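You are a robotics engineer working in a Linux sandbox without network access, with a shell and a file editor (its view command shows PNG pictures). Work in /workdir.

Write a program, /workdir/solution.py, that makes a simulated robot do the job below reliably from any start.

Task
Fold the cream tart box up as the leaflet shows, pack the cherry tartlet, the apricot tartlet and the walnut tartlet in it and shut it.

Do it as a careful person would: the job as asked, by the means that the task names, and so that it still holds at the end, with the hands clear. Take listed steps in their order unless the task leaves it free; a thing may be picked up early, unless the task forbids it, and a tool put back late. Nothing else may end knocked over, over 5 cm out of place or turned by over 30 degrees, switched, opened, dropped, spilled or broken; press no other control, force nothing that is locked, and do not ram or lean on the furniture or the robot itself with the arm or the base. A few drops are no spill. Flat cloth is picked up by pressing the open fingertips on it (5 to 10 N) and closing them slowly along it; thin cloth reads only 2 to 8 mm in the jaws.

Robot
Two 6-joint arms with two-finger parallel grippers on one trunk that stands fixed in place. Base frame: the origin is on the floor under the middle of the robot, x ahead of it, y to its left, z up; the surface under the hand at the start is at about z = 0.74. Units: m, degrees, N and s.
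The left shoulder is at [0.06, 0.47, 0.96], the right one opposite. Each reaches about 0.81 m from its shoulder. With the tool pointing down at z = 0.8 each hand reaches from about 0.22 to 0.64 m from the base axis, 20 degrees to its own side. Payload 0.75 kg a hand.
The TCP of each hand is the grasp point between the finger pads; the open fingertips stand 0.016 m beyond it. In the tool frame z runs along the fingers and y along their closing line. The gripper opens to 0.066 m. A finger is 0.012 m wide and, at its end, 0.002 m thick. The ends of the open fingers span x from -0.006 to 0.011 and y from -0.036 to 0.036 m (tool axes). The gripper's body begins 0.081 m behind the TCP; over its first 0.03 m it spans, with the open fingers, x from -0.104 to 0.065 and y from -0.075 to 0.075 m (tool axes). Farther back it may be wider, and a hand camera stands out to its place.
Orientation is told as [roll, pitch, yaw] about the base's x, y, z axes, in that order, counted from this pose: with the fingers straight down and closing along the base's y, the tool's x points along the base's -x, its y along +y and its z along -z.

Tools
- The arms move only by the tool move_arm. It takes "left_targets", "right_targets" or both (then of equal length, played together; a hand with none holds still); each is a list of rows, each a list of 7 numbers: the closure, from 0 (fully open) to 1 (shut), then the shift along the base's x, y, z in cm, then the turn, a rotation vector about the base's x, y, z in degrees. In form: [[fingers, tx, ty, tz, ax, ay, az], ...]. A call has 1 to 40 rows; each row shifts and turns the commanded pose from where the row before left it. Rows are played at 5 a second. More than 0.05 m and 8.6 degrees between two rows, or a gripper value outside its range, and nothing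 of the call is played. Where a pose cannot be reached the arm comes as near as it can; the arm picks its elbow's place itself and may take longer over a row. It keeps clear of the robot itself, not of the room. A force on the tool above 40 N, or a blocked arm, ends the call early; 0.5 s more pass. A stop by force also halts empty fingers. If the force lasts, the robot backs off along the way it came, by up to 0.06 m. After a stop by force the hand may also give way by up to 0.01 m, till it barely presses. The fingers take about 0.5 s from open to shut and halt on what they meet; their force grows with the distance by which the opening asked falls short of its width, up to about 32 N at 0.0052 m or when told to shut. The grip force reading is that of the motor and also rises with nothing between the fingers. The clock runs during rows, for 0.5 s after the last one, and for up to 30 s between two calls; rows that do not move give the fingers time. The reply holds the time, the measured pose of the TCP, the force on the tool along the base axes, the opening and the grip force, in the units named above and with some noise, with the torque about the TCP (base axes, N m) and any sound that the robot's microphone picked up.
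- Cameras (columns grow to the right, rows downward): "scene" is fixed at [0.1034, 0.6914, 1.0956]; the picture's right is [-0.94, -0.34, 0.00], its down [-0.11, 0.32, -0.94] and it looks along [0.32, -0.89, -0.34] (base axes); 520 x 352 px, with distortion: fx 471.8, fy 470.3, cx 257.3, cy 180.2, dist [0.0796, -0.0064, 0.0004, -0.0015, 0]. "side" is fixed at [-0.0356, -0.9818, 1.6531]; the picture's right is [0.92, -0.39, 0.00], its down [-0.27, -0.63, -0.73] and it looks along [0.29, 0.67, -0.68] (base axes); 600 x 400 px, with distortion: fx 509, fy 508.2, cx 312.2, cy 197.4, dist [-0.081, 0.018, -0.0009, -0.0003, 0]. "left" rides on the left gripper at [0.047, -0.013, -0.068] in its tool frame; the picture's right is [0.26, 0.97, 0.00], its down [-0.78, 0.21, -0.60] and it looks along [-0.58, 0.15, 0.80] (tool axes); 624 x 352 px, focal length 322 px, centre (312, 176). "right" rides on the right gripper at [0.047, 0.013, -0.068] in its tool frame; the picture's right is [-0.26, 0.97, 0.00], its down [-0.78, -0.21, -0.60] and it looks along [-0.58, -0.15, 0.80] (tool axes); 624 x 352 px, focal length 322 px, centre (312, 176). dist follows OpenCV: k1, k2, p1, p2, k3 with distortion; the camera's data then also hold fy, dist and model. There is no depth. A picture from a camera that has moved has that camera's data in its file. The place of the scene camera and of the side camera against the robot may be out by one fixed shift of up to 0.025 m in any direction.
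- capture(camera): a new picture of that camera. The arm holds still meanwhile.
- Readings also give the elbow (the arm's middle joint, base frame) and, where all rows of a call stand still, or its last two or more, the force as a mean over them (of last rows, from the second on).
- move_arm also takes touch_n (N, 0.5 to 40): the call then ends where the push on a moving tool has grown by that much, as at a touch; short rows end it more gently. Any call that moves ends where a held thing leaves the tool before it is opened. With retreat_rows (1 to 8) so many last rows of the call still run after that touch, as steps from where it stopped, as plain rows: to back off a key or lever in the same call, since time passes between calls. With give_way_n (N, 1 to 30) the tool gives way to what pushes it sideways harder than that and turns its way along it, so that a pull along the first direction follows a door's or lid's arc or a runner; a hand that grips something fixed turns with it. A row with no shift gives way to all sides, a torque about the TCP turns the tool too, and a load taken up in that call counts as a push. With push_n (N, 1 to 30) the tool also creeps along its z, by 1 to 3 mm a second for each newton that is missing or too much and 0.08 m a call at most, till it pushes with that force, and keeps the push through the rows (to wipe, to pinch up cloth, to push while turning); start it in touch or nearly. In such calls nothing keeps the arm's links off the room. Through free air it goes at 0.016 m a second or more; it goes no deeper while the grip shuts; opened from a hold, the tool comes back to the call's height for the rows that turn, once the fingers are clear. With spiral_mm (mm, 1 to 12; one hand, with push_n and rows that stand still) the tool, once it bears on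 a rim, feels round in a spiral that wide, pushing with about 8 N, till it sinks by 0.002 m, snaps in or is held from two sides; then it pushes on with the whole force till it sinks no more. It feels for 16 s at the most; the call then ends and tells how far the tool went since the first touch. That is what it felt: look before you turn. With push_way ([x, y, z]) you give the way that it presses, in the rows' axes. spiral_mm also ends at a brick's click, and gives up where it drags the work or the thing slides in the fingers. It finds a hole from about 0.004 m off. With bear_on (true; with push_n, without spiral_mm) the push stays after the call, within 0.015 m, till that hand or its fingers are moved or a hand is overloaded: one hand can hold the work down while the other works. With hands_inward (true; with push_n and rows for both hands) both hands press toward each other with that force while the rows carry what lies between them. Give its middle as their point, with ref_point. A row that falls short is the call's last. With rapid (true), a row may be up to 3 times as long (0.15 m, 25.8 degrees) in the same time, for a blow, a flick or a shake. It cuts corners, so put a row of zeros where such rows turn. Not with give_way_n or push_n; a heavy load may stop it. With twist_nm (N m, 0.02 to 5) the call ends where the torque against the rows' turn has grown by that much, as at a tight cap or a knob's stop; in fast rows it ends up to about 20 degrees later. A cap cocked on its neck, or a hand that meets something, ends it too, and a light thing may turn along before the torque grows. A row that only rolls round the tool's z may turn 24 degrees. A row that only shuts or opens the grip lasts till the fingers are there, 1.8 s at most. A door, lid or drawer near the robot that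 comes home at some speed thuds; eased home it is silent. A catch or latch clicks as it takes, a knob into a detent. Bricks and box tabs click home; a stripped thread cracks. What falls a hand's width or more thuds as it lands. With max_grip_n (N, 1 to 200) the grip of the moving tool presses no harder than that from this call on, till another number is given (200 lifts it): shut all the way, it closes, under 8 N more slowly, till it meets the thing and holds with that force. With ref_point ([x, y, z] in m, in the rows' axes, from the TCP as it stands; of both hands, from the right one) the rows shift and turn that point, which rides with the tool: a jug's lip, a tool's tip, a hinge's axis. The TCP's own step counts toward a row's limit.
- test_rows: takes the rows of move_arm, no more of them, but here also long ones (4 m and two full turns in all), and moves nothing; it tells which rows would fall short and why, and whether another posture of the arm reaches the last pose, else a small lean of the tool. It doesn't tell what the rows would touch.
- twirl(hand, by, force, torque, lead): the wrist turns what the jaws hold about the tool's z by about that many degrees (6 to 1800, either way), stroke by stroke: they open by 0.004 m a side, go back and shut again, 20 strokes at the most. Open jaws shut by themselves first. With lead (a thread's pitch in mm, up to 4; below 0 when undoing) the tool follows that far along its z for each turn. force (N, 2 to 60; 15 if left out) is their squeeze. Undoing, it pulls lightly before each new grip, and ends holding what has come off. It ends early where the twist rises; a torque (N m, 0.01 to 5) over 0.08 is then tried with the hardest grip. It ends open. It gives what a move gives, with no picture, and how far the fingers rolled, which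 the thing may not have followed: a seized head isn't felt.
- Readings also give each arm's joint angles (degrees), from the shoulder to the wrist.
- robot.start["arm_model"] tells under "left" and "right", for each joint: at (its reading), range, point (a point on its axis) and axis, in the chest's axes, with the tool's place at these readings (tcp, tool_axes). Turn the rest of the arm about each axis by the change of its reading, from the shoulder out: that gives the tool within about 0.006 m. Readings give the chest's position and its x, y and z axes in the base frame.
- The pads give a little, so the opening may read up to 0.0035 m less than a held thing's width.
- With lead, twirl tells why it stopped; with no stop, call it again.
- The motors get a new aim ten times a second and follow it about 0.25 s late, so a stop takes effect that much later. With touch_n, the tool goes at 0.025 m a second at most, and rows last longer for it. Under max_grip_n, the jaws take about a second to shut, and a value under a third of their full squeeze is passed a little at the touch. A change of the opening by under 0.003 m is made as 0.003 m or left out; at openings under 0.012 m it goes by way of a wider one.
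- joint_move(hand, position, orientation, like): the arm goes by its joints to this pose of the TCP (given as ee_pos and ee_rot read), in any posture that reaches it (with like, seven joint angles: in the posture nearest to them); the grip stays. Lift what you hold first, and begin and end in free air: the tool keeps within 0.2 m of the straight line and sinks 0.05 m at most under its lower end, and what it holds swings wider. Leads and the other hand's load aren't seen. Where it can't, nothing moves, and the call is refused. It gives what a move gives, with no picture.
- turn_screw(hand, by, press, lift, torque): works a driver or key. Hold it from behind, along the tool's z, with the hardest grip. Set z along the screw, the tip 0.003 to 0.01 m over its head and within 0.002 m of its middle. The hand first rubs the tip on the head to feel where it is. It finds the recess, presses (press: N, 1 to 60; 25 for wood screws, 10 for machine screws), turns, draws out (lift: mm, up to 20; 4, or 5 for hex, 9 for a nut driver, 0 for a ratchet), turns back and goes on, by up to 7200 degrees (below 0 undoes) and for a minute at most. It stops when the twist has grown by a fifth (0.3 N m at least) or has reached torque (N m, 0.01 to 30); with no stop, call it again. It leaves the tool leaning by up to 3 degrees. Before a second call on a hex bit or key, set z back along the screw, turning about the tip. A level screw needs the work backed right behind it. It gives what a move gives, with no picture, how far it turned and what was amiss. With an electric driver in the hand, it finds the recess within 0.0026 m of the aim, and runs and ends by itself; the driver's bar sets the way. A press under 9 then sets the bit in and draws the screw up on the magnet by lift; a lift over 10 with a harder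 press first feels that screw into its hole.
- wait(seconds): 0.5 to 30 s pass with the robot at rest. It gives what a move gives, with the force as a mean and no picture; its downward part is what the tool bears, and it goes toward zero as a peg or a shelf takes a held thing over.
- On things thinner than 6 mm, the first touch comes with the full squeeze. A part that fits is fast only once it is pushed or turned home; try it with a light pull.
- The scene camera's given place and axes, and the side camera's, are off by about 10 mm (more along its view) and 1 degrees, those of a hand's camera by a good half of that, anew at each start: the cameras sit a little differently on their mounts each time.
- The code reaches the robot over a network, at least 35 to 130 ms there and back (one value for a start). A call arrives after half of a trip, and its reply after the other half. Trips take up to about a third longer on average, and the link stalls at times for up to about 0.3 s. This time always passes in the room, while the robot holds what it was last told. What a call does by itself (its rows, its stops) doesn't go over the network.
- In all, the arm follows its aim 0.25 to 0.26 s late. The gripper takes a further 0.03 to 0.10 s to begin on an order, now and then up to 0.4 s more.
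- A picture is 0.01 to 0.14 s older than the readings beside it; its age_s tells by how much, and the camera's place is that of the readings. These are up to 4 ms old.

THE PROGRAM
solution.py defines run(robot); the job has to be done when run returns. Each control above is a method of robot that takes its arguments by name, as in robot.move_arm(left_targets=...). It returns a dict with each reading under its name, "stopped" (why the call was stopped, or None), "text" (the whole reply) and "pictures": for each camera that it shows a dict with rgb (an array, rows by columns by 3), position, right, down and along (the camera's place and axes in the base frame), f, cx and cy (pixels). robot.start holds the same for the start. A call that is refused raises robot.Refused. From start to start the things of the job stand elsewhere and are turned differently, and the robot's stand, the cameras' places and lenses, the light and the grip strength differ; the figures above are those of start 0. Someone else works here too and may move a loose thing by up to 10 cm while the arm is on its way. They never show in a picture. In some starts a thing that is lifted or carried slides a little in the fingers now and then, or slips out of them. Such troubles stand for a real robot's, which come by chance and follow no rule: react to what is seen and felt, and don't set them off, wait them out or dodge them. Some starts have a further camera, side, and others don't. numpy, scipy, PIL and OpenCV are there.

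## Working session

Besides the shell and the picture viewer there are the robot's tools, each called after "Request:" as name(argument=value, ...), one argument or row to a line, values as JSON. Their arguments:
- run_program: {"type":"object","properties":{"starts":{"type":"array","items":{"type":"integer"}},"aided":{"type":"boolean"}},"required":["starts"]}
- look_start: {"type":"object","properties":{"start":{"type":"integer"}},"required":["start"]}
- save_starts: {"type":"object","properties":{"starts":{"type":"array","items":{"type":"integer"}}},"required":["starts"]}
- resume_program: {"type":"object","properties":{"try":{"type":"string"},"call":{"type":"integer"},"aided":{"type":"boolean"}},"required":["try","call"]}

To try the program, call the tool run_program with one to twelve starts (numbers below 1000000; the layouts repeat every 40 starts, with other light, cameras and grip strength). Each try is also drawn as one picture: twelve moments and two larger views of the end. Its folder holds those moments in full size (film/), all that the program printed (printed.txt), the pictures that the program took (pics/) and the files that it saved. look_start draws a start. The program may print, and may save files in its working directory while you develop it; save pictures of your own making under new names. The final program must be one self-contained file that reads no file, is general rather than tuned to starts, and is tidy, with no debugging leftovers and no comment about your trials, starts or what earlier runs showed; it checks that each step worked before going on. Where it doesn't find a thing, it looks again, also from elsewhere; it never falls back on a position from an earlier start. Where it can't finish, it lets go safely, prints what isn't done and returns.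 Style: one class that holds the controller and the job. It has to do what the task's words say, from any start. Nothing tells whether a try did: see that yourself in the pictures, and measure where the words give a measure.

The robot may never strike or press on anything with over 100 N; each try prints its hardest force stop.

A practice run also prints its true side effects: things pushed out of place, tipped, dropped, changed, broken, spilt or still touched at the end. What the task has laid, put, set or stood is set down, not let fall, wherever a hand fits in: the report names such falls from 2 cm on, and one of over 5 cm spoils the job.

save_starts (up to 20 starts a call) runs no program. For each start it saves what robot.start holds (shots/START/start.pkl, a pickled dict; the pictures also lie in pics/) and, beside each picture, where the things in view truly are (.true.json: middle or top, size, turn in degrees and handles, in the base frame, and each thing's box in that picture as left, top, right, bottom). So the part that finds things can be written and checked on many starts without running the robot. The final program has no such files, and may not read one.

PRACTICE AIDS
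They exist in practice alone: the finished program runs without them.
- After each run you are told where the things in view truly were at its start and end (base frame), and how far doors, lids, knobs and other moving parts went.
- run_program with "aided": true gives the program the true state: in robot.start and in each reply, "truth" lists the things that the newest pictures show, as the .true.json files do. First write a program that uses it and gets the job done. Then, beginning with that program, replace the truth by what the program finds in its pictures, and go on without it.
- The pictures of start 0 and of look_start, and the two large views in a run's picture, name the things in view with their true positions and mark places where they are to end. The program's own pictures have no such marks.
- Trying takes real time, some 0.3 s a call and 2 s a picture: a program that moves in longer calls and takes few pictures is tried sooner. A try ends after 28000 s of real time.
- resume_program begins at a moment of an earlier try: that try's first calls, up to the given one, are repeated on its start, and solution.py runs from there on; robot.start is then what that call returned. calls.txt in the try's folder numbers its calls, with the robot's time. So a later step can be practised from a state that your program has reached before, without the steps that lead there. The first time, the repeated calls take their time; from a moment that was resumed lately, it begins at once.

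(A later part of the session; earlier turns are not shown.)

```bash
cd /workdir; cat src/g_job.py
```

```text
    # ------------------------------------------------------------------ the job: sides and ears

    def get_bearings(self):
        """Find the blank, learn both arms' errors on it, and map what else stands on the table."""
        self.park(LEFT)
        self.doubt[BOX, BOX] = np.diag([0.2, 0.2, 0.6]) ** 2
        for guess in ((0.38, -0.15), (0.42, -0.28), (0.34, -0.02)):
            self.state[BOX] = *guess, 0
            if self.look_at(RIGHT, self.box_point(), X, 0.34, reach=0.22):
                break
        else:
            raise RuntimeError('the blank is not to be seen')
        views = [self.view]
        for hand, places in ((RIGHT, ((60, -200, X, 0.24, 0.08), (0, 60, Y, 0.26, 0.15), (-40, -140, Y, 0.1, 0.05))),
                             (LEFT, ((0, 90, -Y, 0.28, 0.12), (20, 260, -Y, 0.33, 0.14), (0, 140, -Y, 0.08, 0.22)))):
            for u, v, facing, height, aside in places:
                if not self.look_at(hand, self.box_point(u, v), facing, height, aside):
                    self.survey(hand)
                views.append(self.view)
            self.park(hand)
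        self.map_table(views)

    def at_edge(self, side, lean=-6.0, outside=8.0, force=(0, 0), gap=None, rows=2):
        """The outer fingertip on the table beside a flat side's ear, the inner one near the slit behind the ear."""
        crease = self.crease(side + ' side', PINCH_AT[side])
        return self.astride(crease, (48.5 + outside, -0.5), lean, 47, 1, gap, force, rows)

    def side_station(self, side):
        work = [(RIGHT, self.at_edge(side, outside=outside)) for outside in (8, -6)]
        work.append((RIGHT, self.astride(self.crease(side + ' side', BEND_AT[side]), (57, 0), -8, 66, 1)))
        if side == 'near':
            return self.station((0.405, -0.23, -10), work)
        middle = np.array([0.48, -0.31]) - (self.at_edge(side).tip - self.box_point())[:2]
        return self.station((*middle, np.degrees(self.state[2])), work, swing=0)

    def pinch_up(self, side):
        """Start a side off the table: one fingertip presses into the slit, the other squeezes the ear's edge,
        and the hand rolls over the first."""
        def rolled(lean, press, gap=0, rows=2):
            return self.astride(crease, (1.5 + outside, 1.0), lean, 45, -1, gap, (0, -press), rows)

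        self.come_down(RIGHT, self.aim(RIGHT, lambda: self.at_edge(side), 0.04 * Z))
        crease = self.crease(side + ' side', PINCH_AT[side])
        self.go(RIGHT, self.at_edge(side, force=(0, -2), rows=3))
        for force in ((-1, -1), (-2, 0), (-3, 1.5), (-4, 3)):
            self.go(RIGHT, self.at_edge(side, outside=-6, force=force, rows=3), hold=1)
            outside = ((self.true_pose(RIGHT)[0] - crease.point) @ crease.out + self.gap(RIGHT) / 2) / MM - 48.5
            if outside < -3:
                break
        self.go(RIGHT, self.at_edge(side, -3, outside, (-1, -8)), self.at_edge(side, -2.5, outside, (0, -20)),
                self.at_edge(side, -2, outside, (0, -20), 0, 5), rolled(6, 22), rolled(20, 20), rolled(37, 17, rows=4),
                max_grip_n=17)
        caught = self.gap(RIGHT) > 0.038
        if caught:
            self.pause(6)
        self.go(RIGHT, rolled(24, 10, rows=4), rolled(24, 0, 57 * caught, 3))
        self.go(RIGHT, shifted(self.here(RIGHT), 0.022 * Z, 2, gap=OPEN * caught), free=True)
        self.touched()
        self.expect(side + ' side', 19 if caught else 4, 5)

    def bend_side(self, side):
        """Grip a started side by its faces, bend it past upright and hold it there till it has set."""
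        def on_faces(slope, lean, gap=0, rows=2):
            skew = np.radians(slope - lean)
            width = max(2.0, depth / np.tan(skew) + 3 / np.sin(skew) - 0.1 * depth)
            tip = polar(50.4, slope) + polar(1.5, slope - 90) - polar(depth, 90 + lean) - polar(0.1 * depth, lean)
            return self.astride(crease, tip, lean, width, 1, gap, rows=rows)

        def around():
            edge = polar(50.4, self.angle(name))
            return self.astride(self.crease(name, BEND_AT[side]), edge + (9, -min(edge[1], 20)), -8, 66, 1)

        name, peak = side + ' side', 135
        wide = self.aim(RIGHT, around, 0.05 * Z)
        start, crease = self.angle(name), self.crease(name, BEND_AT[side])
        if start < 12:
            raise RuntimeError('the %s still lies flat' % name)
        depth = min(polar(50.4, start)[1], 20) - 1
        self.come_down(RIGHT, wide, 0.012)
        self.expect(name, 45, 20)
        self.go(RIGHT, wide, on_faces(start, -8, None, 4),
                *[on_faces(slope, np.interp(slope, [20, 55, 95, 135], [-7, 0, 12, 47]))
                  for slope in np.linspace(start + 7, peak, 8)], max_grip_n=25)
        self.check_card(RIGHT)
        self.pause(8)
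        self.go(RIGHT, *[on_faces(slope, slope - 90, rows=3) for slope in (110, SET * peak + 3)])
        self.expect(name, SET * peak, 10)

    def fold_side(self, side):
        if self.angle(side + ' side') < 12 or not self.is_at(self.side_station(side), 0.03):
            self.bring_box(self.side_station(side))
        if self.angle(side + ' side') < 12:
            self.pinch_up(side)
        self.bend_side(side)
        self.carry_box(RIGHT, self.side_station('near') if side == 'far' else self.ear_station())
        self.let_go(RIGHT)
        self.survey(RIGHT, side + ' side', v=-30)

    def on_ear(self, name, angle):
        """The jaws from above on an ear that is bent by this angle."""
        side, end = 1 if 'far' in name else -1, 1 if 'front' in name else -1
        ahead, inward = polar(1, angle)
        way = self.box_axes() @ (-side * inward, end * ahead, 0)
        return pose(self.box_point(97.5 * side, 88.2 * end, 28.5) + 0.036 * way, hand_axes(Z, -side * way), 0.034)

    def ear_station(self):
        work = [(LEFT, self.pressing(LEFT, u, 175, 40)) for u in (-55, 55)]
        work += [(RIGHT, self.on_ear(name, 0)) for name in PANELS if name.endswith(' ear')]
        return self.station((0.36, -0.23, 0), work)

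    def roll_in(self, name, holding, peak):
        """Grip a panel where `holding` says for each angle, bend it to `peak` and let it set."""
        def ready():
            return holding(self.angle(name))

        goal = self.aim(RIGHT, ready, -0.055 * ready().axes[:, 2])
        self.go(RIGHT, shifted(goal, -0.04 * goal.axes[:, 2], 2), shifted(goal, rows=3), hold=1, free=True)
        self.grip_card(RIGHT, goal, 22)
        there = np.linspace(self.angle(name), peak, 2 + int(abs(peak - self.angle(name)) / 6))[1:]
        back = np.linspace(peak, SET * peak, 11)[1:]
        self.expect(name, 50, 25)
        self.go(RIGHT, *[shifted(holding(angle), gap=0.0005) for angle in there])
        self.check_card(RIGHT)
        self.pause(8)
        self.go(RIGHT, *[shifted(holding(angle), gap=0.0005) for angle in back])
        self.expect(name, SET * peak, 12)
        self.let_go(RIGHT, 0.02)

    def fold_ears(self, side):
        names = [name for name in (side + ' front ear', side + ' back ear') if self.angle(name) < EAR_IN]
        if not self.is_at(self.ear_station(), 0.025):
            self.park(LEFT)
            self.bring_box(self.ear_station())
        self.hold_down(LEFT, -55 if side == 'far' else 55, 175, 40)
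        for name in names:
            self.roll_in(name, lambda angle: self.on_ear(name, angle), 147)
        self.lift_off(LEFT, 0.08)
        self.expect(side + ' side', self.angle(side + ' side'), 5)
        self.survey(RIGHT, *names)

    # ------------------------------------------------------------------ the job: the front wall

    def at_front(self, place, lean, width=0, finger=0, gap=None, force=(0, 0), rows=3, along=0):
        return self.astride(self.crease('front wall', along, X), place, lean, width, finger, gap, force, rows)

    def front_station(self):
        work = [(RIGHT, self.on_far_side()), (LEFT, self.at_front((62, -1), -43, 66, 1)),
                (LEFT, self.at_front((120, 25), -50, 50, 1, along=20)), (LEFT, self.at_front((42, 30), -45, 44, 1, along=45))]
        return self.station((0.32, -0.125, 0), work)

    def start_front_wall(self):
        """Tilt the box by its far side, slip a finger under the front wall and bend that up."""
        def under(place, force=(0, 0), rows=3):
            return self.at_front(place, -50, 50, 1, force=force, rows=rows, along=20)

        self.park(LEFT)
        self.take_far_side()
        self.carry_box(RIGHT, self.front_station())
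        self.go(LEFT, self.aim(LEFT, lambda: under((120, 25)), 0.05 * Z), free=True)
        held, axes = self.here(RIGHT), self.box_axes()
        self.go(RIGHT, pose(held.tip + axes @ (0.003, 0, 0.044), turn(axes[:, 0], 6.5) @ turn(axes[:, 1], 8) @ held.axes, rows=6),
                hold=2)
        self.check_card(RIGHT)
        self.expect('front wall', 25, 15)
        self.go(LEFT, under((78, 22)), hold=1)
        self.go(RIGHT, shifted(held, rows=6), shifted(held, rows=3, force=-10 * Z))
        self.go(LEFT, *[under(polar(82, slope) + polar(2, slope - 90), polar(2, slope + 100)) for slope in (25, 40, 55, 70)])
        self.pause(4)
        self.go(LEFT, under(polar(84, 35), rows=5), under((125, 40)))
        self.let_go(RIGHT)
        self.park(RIGHT)
        self.expect('wall top', 4, 2.5)
        self.expect('inner wall', 4, 2.5)
        self.survey(LEFT, 'front wall', v=90)

    def crease_wall_top(self):
        """Press the front wall flat with one hand, and bend the inner wall up over that with the other."""
        def lifting(wall, slope, push=0, clear=(0, 0), rows=3):
            place = polar(50, wall) + polar(31, slope) + polar(2, slope - 90) + clear
            return self.at_front(place, -45, 44, 1, force=polar(push, slope + 90), rows=rows, along=45)

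        def flattening(wall, press=0, above=0):
            return self.at_front(polar(34, wall) + (0, 2.5 + above), 36, force=(0, -press), along=-5)

        if not self.is_at(self.front_station(), 0.05):
            self.park(LEFT)
            self.bring_box(self.front_station())
        start = self.angle('front wall')
        self.go(LEFT, self.aim(LEFT, lambda: lifting(start, start, clear=polar(39, start) + (3, -5)), 0.03 * Z),
                lifting(start, start, clear=(3, -5)), hold=1, free=True)
        self.travel(RIGHT, flattening(start, above=40), self.headroom())
        self.go(RIGHT, flattening(start, above=6), hold=1, free=True, max_grip_n=200)
        self.move({RIGHT: [flattening(start / 2, 3), flattening(0, 10), flattening(0, 22)],
                   LEFT: [lifting(start / 2, 30), lifting(0, 32, 2), lifting(0, 34, 3)]})
        self.go(LEFT, *[lifting(0, slope, 4, rows=4) for slope in (45, 65, 88, 108)])
        self.pause(8)
        self.go(LEFT, lifting(0, 62, rows=5), lifting(0, 62, clear=(25, 25)))
        self.lift_off(RIGHT, 0.07)
        self.expect('front wall', 18, 8)
        self.expect('wall top', 27, 2.8)
        self.expect('inner wall', 25, 10)
        self.survey(RIGHT, 'front wall', v=90)

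    def roll_front_wall(self):
        """Stand the front wall up and roll the inner wall over the ears, while the other hand holds the base."""
        def scooping(slope, lean):
            return self.at_front(polar(41, slope) + polar(1.5, slope - 90), lean, 66, 1, force=polar(3, slope + 95), rows=4)

        def rolling(wall, roll, lean, force, width=None, gap=None):
            tip = polar(50, wall) + polar(6.9, wall + min(roll - 5, 88)) + polar(35, wall + roll) + polar(2.2, wall + roll - 90)
            outward = polar(1, wall - 90)
            width = width or (1.5 - tip @ outward) / (polar(1, lean) @ outward)
            return self.at_front(tip, lean, width, -1, gap, force, 4)

        self.hold_down(RIGHT, 0, -45, 30, 18)
        self.go(LEFT, self.aim(LEFT, lambda: self.at_front((72, 16), -43, 66, 1), 0.06 * Z + 0.02 * Y), free=True)
        self.go(LEFT, self.at_front((62, -1), -43, 66, 1, force=(0, -2)), hold=1)
        self.go(LEFT, self.at_front((41, -1), -44, 66, 1, force=(-1, -1)), hold=1)
        self.go(LEFT, *[scooping(*values) for values in ((15, -45), (35, -47), (55, -50), (72, -54))])
        self.expect('front wall', 72, 8)
        place = self.station((0.32, -0.085, np.degrees(self.state[2])), [(LEFT, self.at_front((3, 12), 4, 20, 1))], swing=0)
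        shift, holding, tip = np.r_[place[:2] - self.state[:2], 0], self.here(RIGHT), self.true_pose(RIGHT)[0]
        self.go(RIGHT, shifted(holding, rows=2, force=2 * unit(shift) - 10 * Z))
        self.move({hand: [shifted(self.here(hand), shift, 3, self.here(hand).force)] for hand in HANDS}, step=0.008)
        slid = (self.true_pose(RIGHT)[0] - tip) * (1, 1, 0)
        self.state[:2] += slid[:2]
        self.touched()
        self.move({RIGHT: [shifted(holding, slid, 3, holding.force)], LEFT: [scooping(80, -55)]}, hold=1)
        self.expect('front wall', 80, 8)
        self.look(LEFT)
        self.go(LEFT, scooping(86, -56))
        for values in ((87, 58, -55, (-3, 0)), (87, 75, -50, (-2, -1)), (88, 95, -45, (-1, -4)), (88, 110, -43, (-1, -6)),
                       (88, 125, -38, (-1, -5)), (88, 142, -28, (-1, -2)), (88, 160, -15, (-1, -2))):
            self.go(LEFT, rolling(*values), max_grip_n=200)
        self.go(LEFT, rolling(89, 178, -3, (0, -2), 10, 0), hold=4)
        for name in ('front wall', 'wall top', 'inner wall'):
            self.expect(name, 90, 2)
        for _ in range(3):
            for height in (20, 25, 30, 35):
                if self.gap(LEFT) > 0.010:
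                    self.go(LEFT, self.at_front((1.5, height), 2, 16, 1, 0, (0, 2)), hold=2)
            if self.gap(LEFT) < 0.010:
                break
            self.go(LEFT, self.at_front((1.5, 26), -3, 24, 1), self.at_front((1.5, 11), -3, 27, 1, force=(0, -3)), hold=1)
            self.go(LEFT, self.at_front((1.5, 10), -2, 10, 1, 0, (0, -1)), hold=6)
        else:
            raise RuntimeError('the inner wall does not come home')
        self.heard = ''
        self.go(LEFT, *[self.at_front((1.5, 18), 0, 9, 1, 0, (0, -press)) for press in (0, 12, 26)], hold=2)
        self.go(LEFT, self.at_front((-3, 18), 0, 30), hold=2)
        self.go(LEFT, self.at_front((-4, 70), 0, 30), free=True)
        for along in (0, 45, -45):
            self.go(LEFT, self.at_front((-4, 68), -10, along=along), self.at_front((-5, 58), -10, along=along), hold=1, free=True)
            self.settle(LEFT)
            for press in (3, 14, 24, 32):
                self.go(LEFT, self.at_front((-5, 52), -10, force=(0, -press), along=along), hold=1)
            self.go(LEFT, self.at_front((-5, 52), -10, along=along), self.at_front((-5, 68), -10, along=along), free=True)
            if self.heard.count('click') > 1:
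                break
        self.locked = self.heard.count('click') > 1
        self.lift_off(RIGHT, 0.1)
        self.park(RIGHT)
        for name in ('far side', 'near side', 'far front ear', 'near front ear'):
            self.expect(name, 88, 2.8)
        self.survey(LEFT, v=40)

    # ------------------------------------------------------------------ the job: the lid

    def on_front_wall(self):
        return self.at_front((-3, 26), 0, gap=40)

    def take_front_wall(self):
        goal = self.aim(LEFT, self.on_front_wall, 0.055 * Z, 0.1)
        self.go(LEFT, shifted(goal, 0.04 * Z), goal, hold=1, free=True)
        self.grip_card(LEFT, goal, 200)

    def behind_lid(self, place, lean=-45, width=66, force=(0, 0), rows=3):
        return self.astride(self.crease('back wall', 0, X), place, lean, width, 1, None, force, rows)

    def lid_station(self):
        return self.station((0.32, -0.05, 0), [(LEFT, self.on_front_wall()), (LEFT, self.at_front((14, 30), 0))])

    def raise_lid(self):
        """Tilt the box by its front wall, slip a finger under the lid and bend the back wall up with it."""
        self.take_front_wall()
        self.carry_box(LEFT, self.lid_station())
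        self.go(RIGHT, self.aim(RIGHT, lambda: self.behind_lid((285, 20)), 0.07 * Z), free=True)
        held, crease = self.here(LEFT), self.crease('front wall', 0, X)
        tilt = turn(crease.along, -17)
        self.go(LEFT, pose(crease.point + tilt @ (held.tip - crease.point) + 0.002 * Z, tilt @ held.axes, rows=5), hold=2)
        self.go(RIGHT, self.behind_lid((238, 16)), hold=1)
        self.move({LEFT: [shifted(held, rows=8, force=-3 * Z)], RIGHT: [self.behind_lid((238, 20), rows=8)]})
        self.let_go(LEFT)
        self.expect('back wall', 4, 2)
        self.hold_down(LEFT, 0, 30, 25)
        self.expect('back wall', 35, 15)
        self.expect('lid', 11, 6)
        self.go(RIGHT, *[self.behind_lid(polar(236, slope) + polar(2, slope - 90), np.interp(slope, [30, 90], [-45, -25]),
                                         np.interp(slope, [30, 70], [66, 30]), polar(1, slope + 90))
                         for slope in (15, 30, 50, 70, 85, 100, 108, 116)])
        self.pause(8)
        self.go(RIGHT, self.behind_lid(polar(240, 93), -25, 30), self.behind_lid(polar(240, 70), -35, 30),
                self.behind_lid(polar(240, 50), -40), self.behind_lid(polar(240, 40)), self.behind_lid(polar(290, 40)))
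        self.survey(RIGHT, 'back wall', 'lid', v=-130)

    def on_wing(self, name, angle):
        crease = self.crease(name, 135, -Y)
        way = crease.plane @ polar(1, angle)
        return pose(crease.point + 0.027 * way, hand_axes(crease.along + 0.4 * way, way if 'far' in name else -way), 0.045)

    def on_flap(self, angle):
        """The jaws on the flap bent by this angle, with the lid drawn down to give the wrist room."""
        hinge, goal = self.crease('back wall', 0, X), self.astride(self.crease('flap', 0, X), polar(20, angle), angle - 90, gap=45)
        lower = turn(hinge.along, np.interp(angle - self.flap_from, [0, 70], [0, self.angle('back wall') + self.angle('lid') - 34]))
        return pose(hinge.point + lower @ (goal.tip - hinge.point), lower @ goal.axes, goal.gap)

    def fold_on_lid(self, name):
        if self.here(LEFT).force[2] > -5:
            self.hold_down(LEFT, 0, 30, 25, height=0.1)
        if name == 'flap':
            self.flap_from = self.angle(name)
            self.roll_in(name, self.on_flap, 108)
        else:
            self.roll_in(name, lambda angle: self.on_wing(name, angle), 149)
        self.expect('back wall', self.angle('back wall'), 4)
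        self.expect('lid', self.angle('lid'), 2.8)
        self.survey(RIGHT, name, v=-130)

    # ------------------------------------------------------------------ the job: packing and shutting

    def in_box(self, point):
        return np.all(np.abs((point - self.box_point()) @ self.box_axes())[:2] < 0.09)

    def on_tartlet(self, middle):
        back = (self.arms[LEFT].points[1] - middle) * (1, 1, 0)
        lean = np.clip((np.linalg.norm(back) - REACH + 0.02) / HAND, 0.3, 0.6)
        return pose(middle + 0.010 * Z, hand_axes(unit(back) * lean + Z * np.sqrt(1 - lean ** 2), -unit(back)), OPEN)

    def find_tartlet(self):
        """Bring the left hand over a tartlet that is not yet in the box, and return the tartlet's middle."""
        for x, y in ((0.42, 0.2), (0.3, 0.24), (0.56, 0.2), (0.42, 0.02), (0.42, 0.36)):
            self.look_at(LEFT, np.array([x, y, TABLE]), X, 0.32, reach=0)
            for middle in sorted(self.tartlets_in_view(), key=lambda point: point[1]):
                for _ in range(3 * (not self.in_box(middle))):
                    goal = self.on_tartlet(middle)
                    self.travel(LEFT, shifted(goal, 0.065 * Z + 0.03 * goal.axes[:, 0]), 0.07)
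                    self.look(LEFT)
                    near = sorted(self.tartlets_in_view(), key=lambda point: np.linalg.norm(point - middle))
                    if not near or self.in_box(near[0]):
                        break
                    if np.linalg.norm(near[0] - middle) < 0.012:
                        return near[0]
                    middle = near[0]
        raise RuntimeError('no tartlet is to be seen outside the box')

    def count_tartlets(self):
        self.survey(LEFT, v=10)
        self.packed = [middle for middle in self.tartlets_in_view() if self.in_box(middle)]

    def pack_tartlet(self):
        goal = self.on_tartlet(self.find_tartlet())
        self.come_down(LEFT, goal, 0.025)
        self.go(LEFT, shifted(goal, rows=3), hold=1)
        self.go(LEFT, shifted(goal, gap=0), hold=7, max_grip_n=5)
        u, v = max(((38, -35), (-38, -35), (0, 26)), key=lambda spot: min(
            [0.05] + [np.linalg.norm(self.box_point(*spot) - middle) for middle in self.packed]))
        axes = self.box_axes()
        goal = pose(self.box_point(u, v, 8), hand_axes(axes @ np.r_[0, polar(1, 72)], -axes[:, 1]))
        self.travel(LEFT, shifted(goal, 0.03 * Z), 0.08)
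        if self.gap(LEFT) < 0.03:
            raise RuntimeError('the tartlet is not in the hand')
        self.come_down(LEFT, goal)
        self.go(LEFT, shifted(goal, rows=3), hold=1)
        self.go(LEFT, shifted(goal, gap=0.062), hold=2)
        self.go(LEFT, shifted(goal, 0.08 * Z, 3), free=True, max_grip_n=200)
        self.count_tartlets()

    def shut_lid(self):
        """Push the lid over against one hand, tuck the flap in against the other, and press the lid home."""
        def across(place, lean, gap, force=(0, 0)):
            crease = self.crease('back wall', 0, X)
            return pose(crease.point + crease.plane @ place * MM, hand_axes(crease.plane @ polar(1, 90 + lean), crease.out),
                        gap, crease.plane @ force, 4)

        def pushing(wall, lid, clear=0, push=1.5, up=135):
            outward = polar(1, wall + lid - 90)
            return across(polar(50, wall) + polar(up, wall + lid) + (4 + clear) * outward, -50, 0.05, -push * outward)

        def on_lid(length, slope):
            return np.array([-183.2, 50]) + polar(length, slope)

        def tucking(slope, flap, down, push=0, clear=0):
            corner = on_lid(172.4, slope)
            low = corner + polar(down, slope - flap) + polar(2, slope - flap + 90)
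            lean = slope - np.degrees(np.arcsin((2.5 + (corner - low) @ polar(1, slope + 90)) / 42))
            force = polar(push, slope - flap - 90) + (0, -2 * (push > 0))
            return self.at_front(low + (0.3 * clear, clear), lean, 42, 1, force=force, rows=5)

        self.travel(LEFT, self.at_front((25, 60), -45), 0.1)
        self.go(LEFT, self.at_front((12, 42), -45), hold=1, free=True, max_grip_n=200)
        self.go(LEFT, self.at_front((3.5, 42), -45), hold=1)
        wall, lid = self.angle('back wall'), self.angle('lid')
        self.travel(RIGHT, pushing(wall, lid, 25, 0, 215), self.headroom())
        self.go(RIGHT, pushing(wall, lid, 25, 0, 140), hold=1)
        for values in ((55, 15), (72, 20), (88, 27), (90, 38), (90, 48), (90, 58), (90, 66)):
            self.go(RIGHT, pushing(*values))
        self.go(LEFT, self.at_front((50, 70), -45), self.at_front((45, 130), -35, 42), tucking(24, 62, 32, clear=12), hold=1, free=True)
        self.go(LEFT, tucking(23, 62, 32), hold=1)
        self.go(RIGHT, across((-90, 125), -50, OPEN), across((25, 80), -35, OPEN), across((12, 28), -35, OPEN), hold=1, free=True)
        self.go(RIGHT, across((4, 28), -35, OPEN), hold=1)
        for values in ((20, 80, 30, 1), (18, 95, 28, 2), (16, 103, 27, 2.5), (12, 101, 23, 2.5), (8, 97, 17, 3)):
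            self.go(LEFT, tucking(*values))
        for slope, width, press in ((7, 42, 3), (5, 66, 4), (2, 66, 6), (0, 66, 7)):
            self.go(LEFT, self.at_front(on_lid(138, slope) + polar(2.5, slope + 90), -8, width, -1, force=(0, -press), rows=4))
        self.pause(8)
        self.lift_off(LEFT, 0.1)
        self.go(RIGHT, across((40, 60), -35, OPEN), free=True)
        for name, degrees, spread in (('back wall', 88, 2.5), ('lid', 85, 12), ('flap', 85, 15), ('far wing', 90, 1), ('near wing', 90, 1)):
            self.expect(name, degrees, spread)
        self.park(RIGHT)
        self.survey(LEFT, 'lid', v=40)

    def persist(self, what, done, attempt, *arguments):
        """Try a step till it is seen to be done."""
        for _ in range(TRIES):
            if done():
                return
            try:
                attempt(*arguments)
            except (RuntimeError, self.robot.Refused) as trouble:
                print('While trying to %s: %s.' % (what, trouble))
                self.withdraw()
                self.survey(RIGHT, *[name for name in PANELS if PANELS[name].parent and self.spread(name) > 5])
                self.park(RIGHT)
        if not done():
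            raise RuntimeError('could not ' + what)

    def steps(self):
        def bent(degrees, *names):
            return lambda: min(map(self.angle, names)) > degrees

        for side in ('far', 'near'):
            yield 'raise the %s side' % side, bent(70, side + ' side'), self.fold_side, side
        for side in ('far', 'near'):
            yield 'turn the %s ears in' % side, bent(EAR_IN, side + ' front ear', side + ' back ear'), self.fold_ears, side
        yield 'raise the front wall', bent(20, 'front wall'), self.start_front_wall
        yield 'crease the wall top', lambda: self.angle('wall top') + self.angle('inner wall') > 35, self.crease_wall_top
        yield 'lock the inner wall', lambda: self.locked, self.roll_front_wall
        yield 'raise the lid', bent(25, 'back wall'), self.raise_lid
        for name, degrees in (('far wing', 82), ('near wing', 82), ('flap', 50)):
            yield 'fold the %s in' % name, bent(degrees, name), self.fold_on_lid, name
        for count in (1, 2, 3):
            yield 'pack tartlet %d' % count, lambda count=count: len(self.packed) >= count, self.pack_tartlet
        yield 'shut the lid', lambda: self.angle('back wall') + self.angle('lid') > 176, self.shut_lid
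```

```bash
cd /workdir; cat dev/h3.py dev/b3.py dev/o.sh dev/l.sh dev/keep.sh dev/ed.py; cat dev/v.py; ls runs | tail -20; ls data | tail -30; ls dev
```

```text
import pickle,traceback,copy
OUT=open('out.txt','w'); FULL=open('full.txt','w')
def fmt(x): return '['+' '.join('%g'%(round(v,3)+0) for v in x.ravel())+']' if isinstance(x,np.ndarray) else str(x)
def note(*a): FULL.write(' '.join(fmt(x) for x in a)+'\n'); FULL.flush()
def print(*a): note(*a); OUT.write(' '.join(fmt(x) for x in a)+'\n'); OUT.flush()
NAMES={n:n.replace('far','left').replace('near','right').replace('wing','lid wing').replace('flap','lid flap') for n in PANELS if n!='base'}
SHORT={n:''.join(w[0] for w in n.split()) for n in NAMES}; SHORT.update({'front wall':'FW','wall top':'WT','inner wall':'IW','back wall':'BW','lid':'LID','flap':'FL'})
class Dev(Packer):
    def __init__(s,robot,state=None):
        s.n=0; s.T={}; s.shown={}; s.stage=0
        if state: s.__dict__.update(pickle.loads(state)); s.robot=robot
        else: Packer.__init__(s,robot)
        s.looks=[]; s.take(robot.start)
    def take(s,L):
        for t in L.get('truth',[]): s.T[t['name'].replace('cream tart box ','') if t['name']!='lid' else 'otherlid']=dict(t,n=s.n)
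    def call(s,name,**kw):
        L=Packer.call(s,name,**kw); s.n+=1; s.take(L)
        if name=='capture': s.pic={k:dict(v,rgb=np.array(v['rgb'])) for k,v in L['pictures'].items()}
        if L.get('stopped') or L.get('heard') or 'out of reach' in L['text']: print('  !',s.n,(L.get('stopped') or '')[:90],L.get('heard') or '',[l[:200] for l in L['text'].split('\n') if 'out of reach' in l] or '')
        return L
    def mark(s):
        d={k:v for k,v in s.__dict__.items() if k not in('robot','looks','view','pic')}; d['last']={k:v for k,v in s.last.items() if k not in('pictures','truth')}
        pickle.dump(d,open(f'state{s.n}.pkl','wb'))
    def truth(s):
        T=s.T; x=np.zeros(17)
        if 'cream tart box' not in T: return s.state[:17].copy()
        b=T['cream tart box']; y0=b['yaw']%360-180
        if 'front wall' in T and 'back wall' in T:
            d=np.array(T['front wall']['pivot'])-T['back wall']['pivot']; y=np.degrees(np.arctan2(-d[0],d[1]))
            if abs(y-y0)<0.8: y0=(y+y0)/2
        x[:3]=*b['centre'][:2],np.radians(y0)
        for n,t in NAMES.items():
            if t in T: x[PANELS[n].index]=np.radians(T[t]['now'])
        return x
    def brief(s):
        t=s.truth(); e=s.state[:17]-t
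        return fmt((t[:3]*[1e3,1e3,57.3]).round())+' err'+fmt((e[:3]*[1e3,1e3,57.3]).round())+' '+' '.join('%s=%.0f'%(SHORT[n],57.3*t[PANELS[n].index])+('(%+.0f)'%(57.3*e[PANELS[n].index]) if abs(e[PANELS[n].index])>0.05 else '') for n in NAMES if abs(e[PANELS[n].index])>0.05 or abs(t[PANELS[n].index]-getattr(s,'t0',0*t)[PANELS[n].index])>0.04)
    def move(s,ways,**kw):
        try: Packer.move(s,ways,**kw)
        finally:
            st=[f.name for f in traceback.extract_stack() if f.name not in('go','move')]
            for h in ways: s.rep(h,st[-1])
    def rep(s,h,tag=''):
        L=s.last; o,B=s.box_point(),s.box_axes(); p,R=s.true_pose(h); w=s.arms[h].aim or pose(p,R); t=s.truth()
        A={SHORT[n]:57.3*t[PANELS[n].index] for n in NAMES}; ch={k:v for k,v in A.items() if abs(v-s.shown.get(k,0))>1.5}; s.shown.update(ch)
        note(s.n,tag[:9],h[0],(1000*B.T@(p-o)).round(0),'e',(1000*B.T@(p-w.tip)).round(0),'F',(B.T@L[h+'_contact_force']).round(0),'g',round(1000*s.gap(h),1),'|',np.r_[1e3*(B.T[:2,:2]@(t[:2]-o[:2])),57.3*(t[2]-s.state[2])].round(0),s.T.get('cream tart box',{}).get('tilt') or '',' '.join('%s=%.0f'%kv for kv in ch.items()))
    def look(s,h,reach=0.0):
        pre=dict(state=s.state.copy(),doubt=s.doubt.copy()); ok=Packer.look(s,h,reach); f=s.view.fit; t=s.truth(); e=f.state[:17]-t
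        s.looks.append(dict(pre,n=s.n,h=h,reach=reach,ok=ok,post=f.state.copy(),truth=t,stage=s.stage,T={k:v for k,v in s.T.items() if 'tartlet' in k or 'tray' in k},last={**{k:v for k,v in s.last.items() if k!='truth'},'pictures':s.pic}))
        (note if ok else print)(s.n,'LOOK',h[0],'' if ok else 'BAD','%d/%d'%(f.found.sum(),f.sought.sum()),(e[:3]*[1e3,1e3,57.3]).round(1),' '.join('%s%+.0f~%.0f'%(SHORT[n],57.3*e[PANELS[n].index],s.spread(n)) for n in NAMES if abs(e[PANELS[n].index])>0.035))
        return ok
    def save(s):
        pickle.dump(dict(looks=s.looks,arms=s.arms,mounts=s.mounts,clearance=s.clearance,tint=s.card_tint,state=s.state),open('looks.pkl','wb')); s.mark()
    def job(s,upto=99):
        if s.clearance is None: s.get_bearings()
        for k,st in enumerate(s.steps()):
            if k<s.stage: continue
            s.stage=k; s.mark(); print('S%d'%k,'@%d'%s.n,'t%.0f'%s.last['clock'],s.brief()); s.t0=s.truth()
            if k>=upto: return
            s.persist(*st)
        print('END @%d'%s.n,'t%.0f'%s.last['clock'],s.brief())
def guard(f):
    def run(robot):
        c=Dev(robot,STATE)
        try: f(c)
        except RuntimeError as e: print('GAVE UP',c.n,e,c.brief())
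        except Exception: print(traceback.format_exc()[-700:])
        c.save()
    return run
import sys,base64,glob,zlib
# b3.py 'python statements using c' [RUN:CALL]
s=''.join(open(f).read() for f in sorted(glob.glob('/workdir/src/[a-g]*.py')))+open('/workdir/dev/h3.py').read()
st='None'
if len(sys.argv)>2:
    r,n=sys.argv[2].split(':'); f=(glob.glob(f'/workdir/runs/{r}_*/state{n}.pkl')+glob.glob(f'/workdir/data/{r}_*/state{n}.pkl'))[0]
    st="__import__('zlib').decompress(__import__('base64').b64decode(%r))"%base64.b64encode(zlib.compress(open(f,'rb').read())).decode()
body=open(sys.argv[1]).read() if sys.argv[1].endswith('.py') else '@guard\ndef run(c):\n    global TRIES\n    '+sys.argv[1]+'\n'
open('/workdir/solution.py','w').write(s+f'STATE={st}\n'+body)
compile(open('/workdir/solution.py').read(),'s','exec')
# o.sh N [file]: show the last N runs
for r in $(ls -d /workdir/runs/* | tail -${1:-1}); do echo "== $(basename $r)"; cat $r/${2:-out}.txt; done
# l.sh RUN START FROM TO
awk -v a=$3 -v b=$4 '{n=$1; if($1=="!") n=$2; if(n+0>0) c=n+0; if(c>=a && c<=b) print}' /workdir/runs/$1_start$2/full.txt | grep -v ' travel ' | cut -c1-170
for r in /workdir/runs/$1_*; do mkdir -p /workdir/data/$(basename $r); cp $r/*.pkl $r/*.txt /workdir/data/$(basename $r)/; done
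import re,glob
def find(a):
    fs=[f for f in glob.glob('/workdir/src/*.py') if a in open(f).read()]
    assert len(fs)==1,(fs,a); return fs[0]
def sub(a,b,n=1):
    f=find(a); s=open(f).read(); assert n==0 or s.count(a)==n,(s.count(a),a); open(f,'w').write(s.replace(a,b))
def method(name,text):
    f=find('\n    def %s('%name); s=open(f).read(); a=s.index('\n    def %s('%name)+1
    m=re.search(r'\n\n(    def |    @|    # ---|\S)',s[a:]); b=a+m.start()+1 if m else len(s)
    text=text.strip('\n')
    open(f,'w').write(s[:a]+text+'\n'+s[b:] if text else s[:a-1]+s[b:])
# v.py RUN/START:n,n ... [cols] [width] [refit|raw]
exec(open('/workdir/dev/off.py').read())
A=[a for a in sys.argv[1:] if '/' in a]; N=[int(a) for a in sys.argv[1:] if a.isdigit()]+[3,520][len([a for a in sys.argv[1:] if a.isdigit()]):]; ims=[]
for a in A:
    r,_,ns=a.partition(':'); c,K=load(r)
    for k in K:
        if ns and not any(int(x.split('-')[0])<=k['n']<=int(x.split('-')[-1]) for x in ns.split(',')): continue
        replay(c,k,'refit' in sys.argv); rgb=k['last']['pictures'][k['h']]['rgb']
        im=cv2.resize(rgb[...,::-1],None,fx=2,fy=2) if 'raw' in sys.argv else draw(c,c.view,rgb,c.view.fit.state)
        cv2.putText(im,'%s %d'%(r,k['n']),(8,690),0,1.3,(0,255,255),3); ims.append(im)
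tile(ims,*N)
056_start8
057_start8
058_start8
059_start8
060_start8
061_start8
062_start8
063_start8
064_start8
065_start8
066_start8
067_start8
068_start8
069_start8
070_start14
070_start8
071_start14
071_start26
071_start3
071_start8
060_start8
061_start8
062_start8
063_start8
064_start8
065_start8
066_start8
067_start8
068_start8
069_start8
071_start14
071_start26
071_start3
071_start8
an1.py
an10.py
an11.py
an2.py
an3.py
an4.py
an5.py
an6.py
an7.py
an8.py
an9.py
b2.py
b3.py
base0.py
build.py
calib.pkl
e10.py
e11.py
e12.py
e13.py
e14.py
e15.py
e16.py
e17.py
e18.py
e19.py
e2.py
e20.py
e21.py
e22.py
e23.py
e24.py
e25.py
e26.py
e27.py
e28.py
e29.py
e3.py
e30.py
e31.py
e32.py
e33.py
e34.py
e35.py
e36.py
e37.py
e38.py
e39.py
e4.py
e40.py
e41.py
e42.py
e43.py
e44.py
e45.py
e46.py
e5.py
e6.py
e7.py
e8.py
e9.py
ed.py
fing.py
fing2.py
fing3.py
flat.py
flines.pkl
geo.py
h.py
h2.py
h3.py
keep.sh
l.sh
lay.json
lay.py
lay2.py
leaf.py
lib0.py
lib1.py
m.py
map.py
mont.py
o.sh
off.py
poses.json
refit.py
show.py
summ.py
t1.py
truthgeo.py
v.py
```

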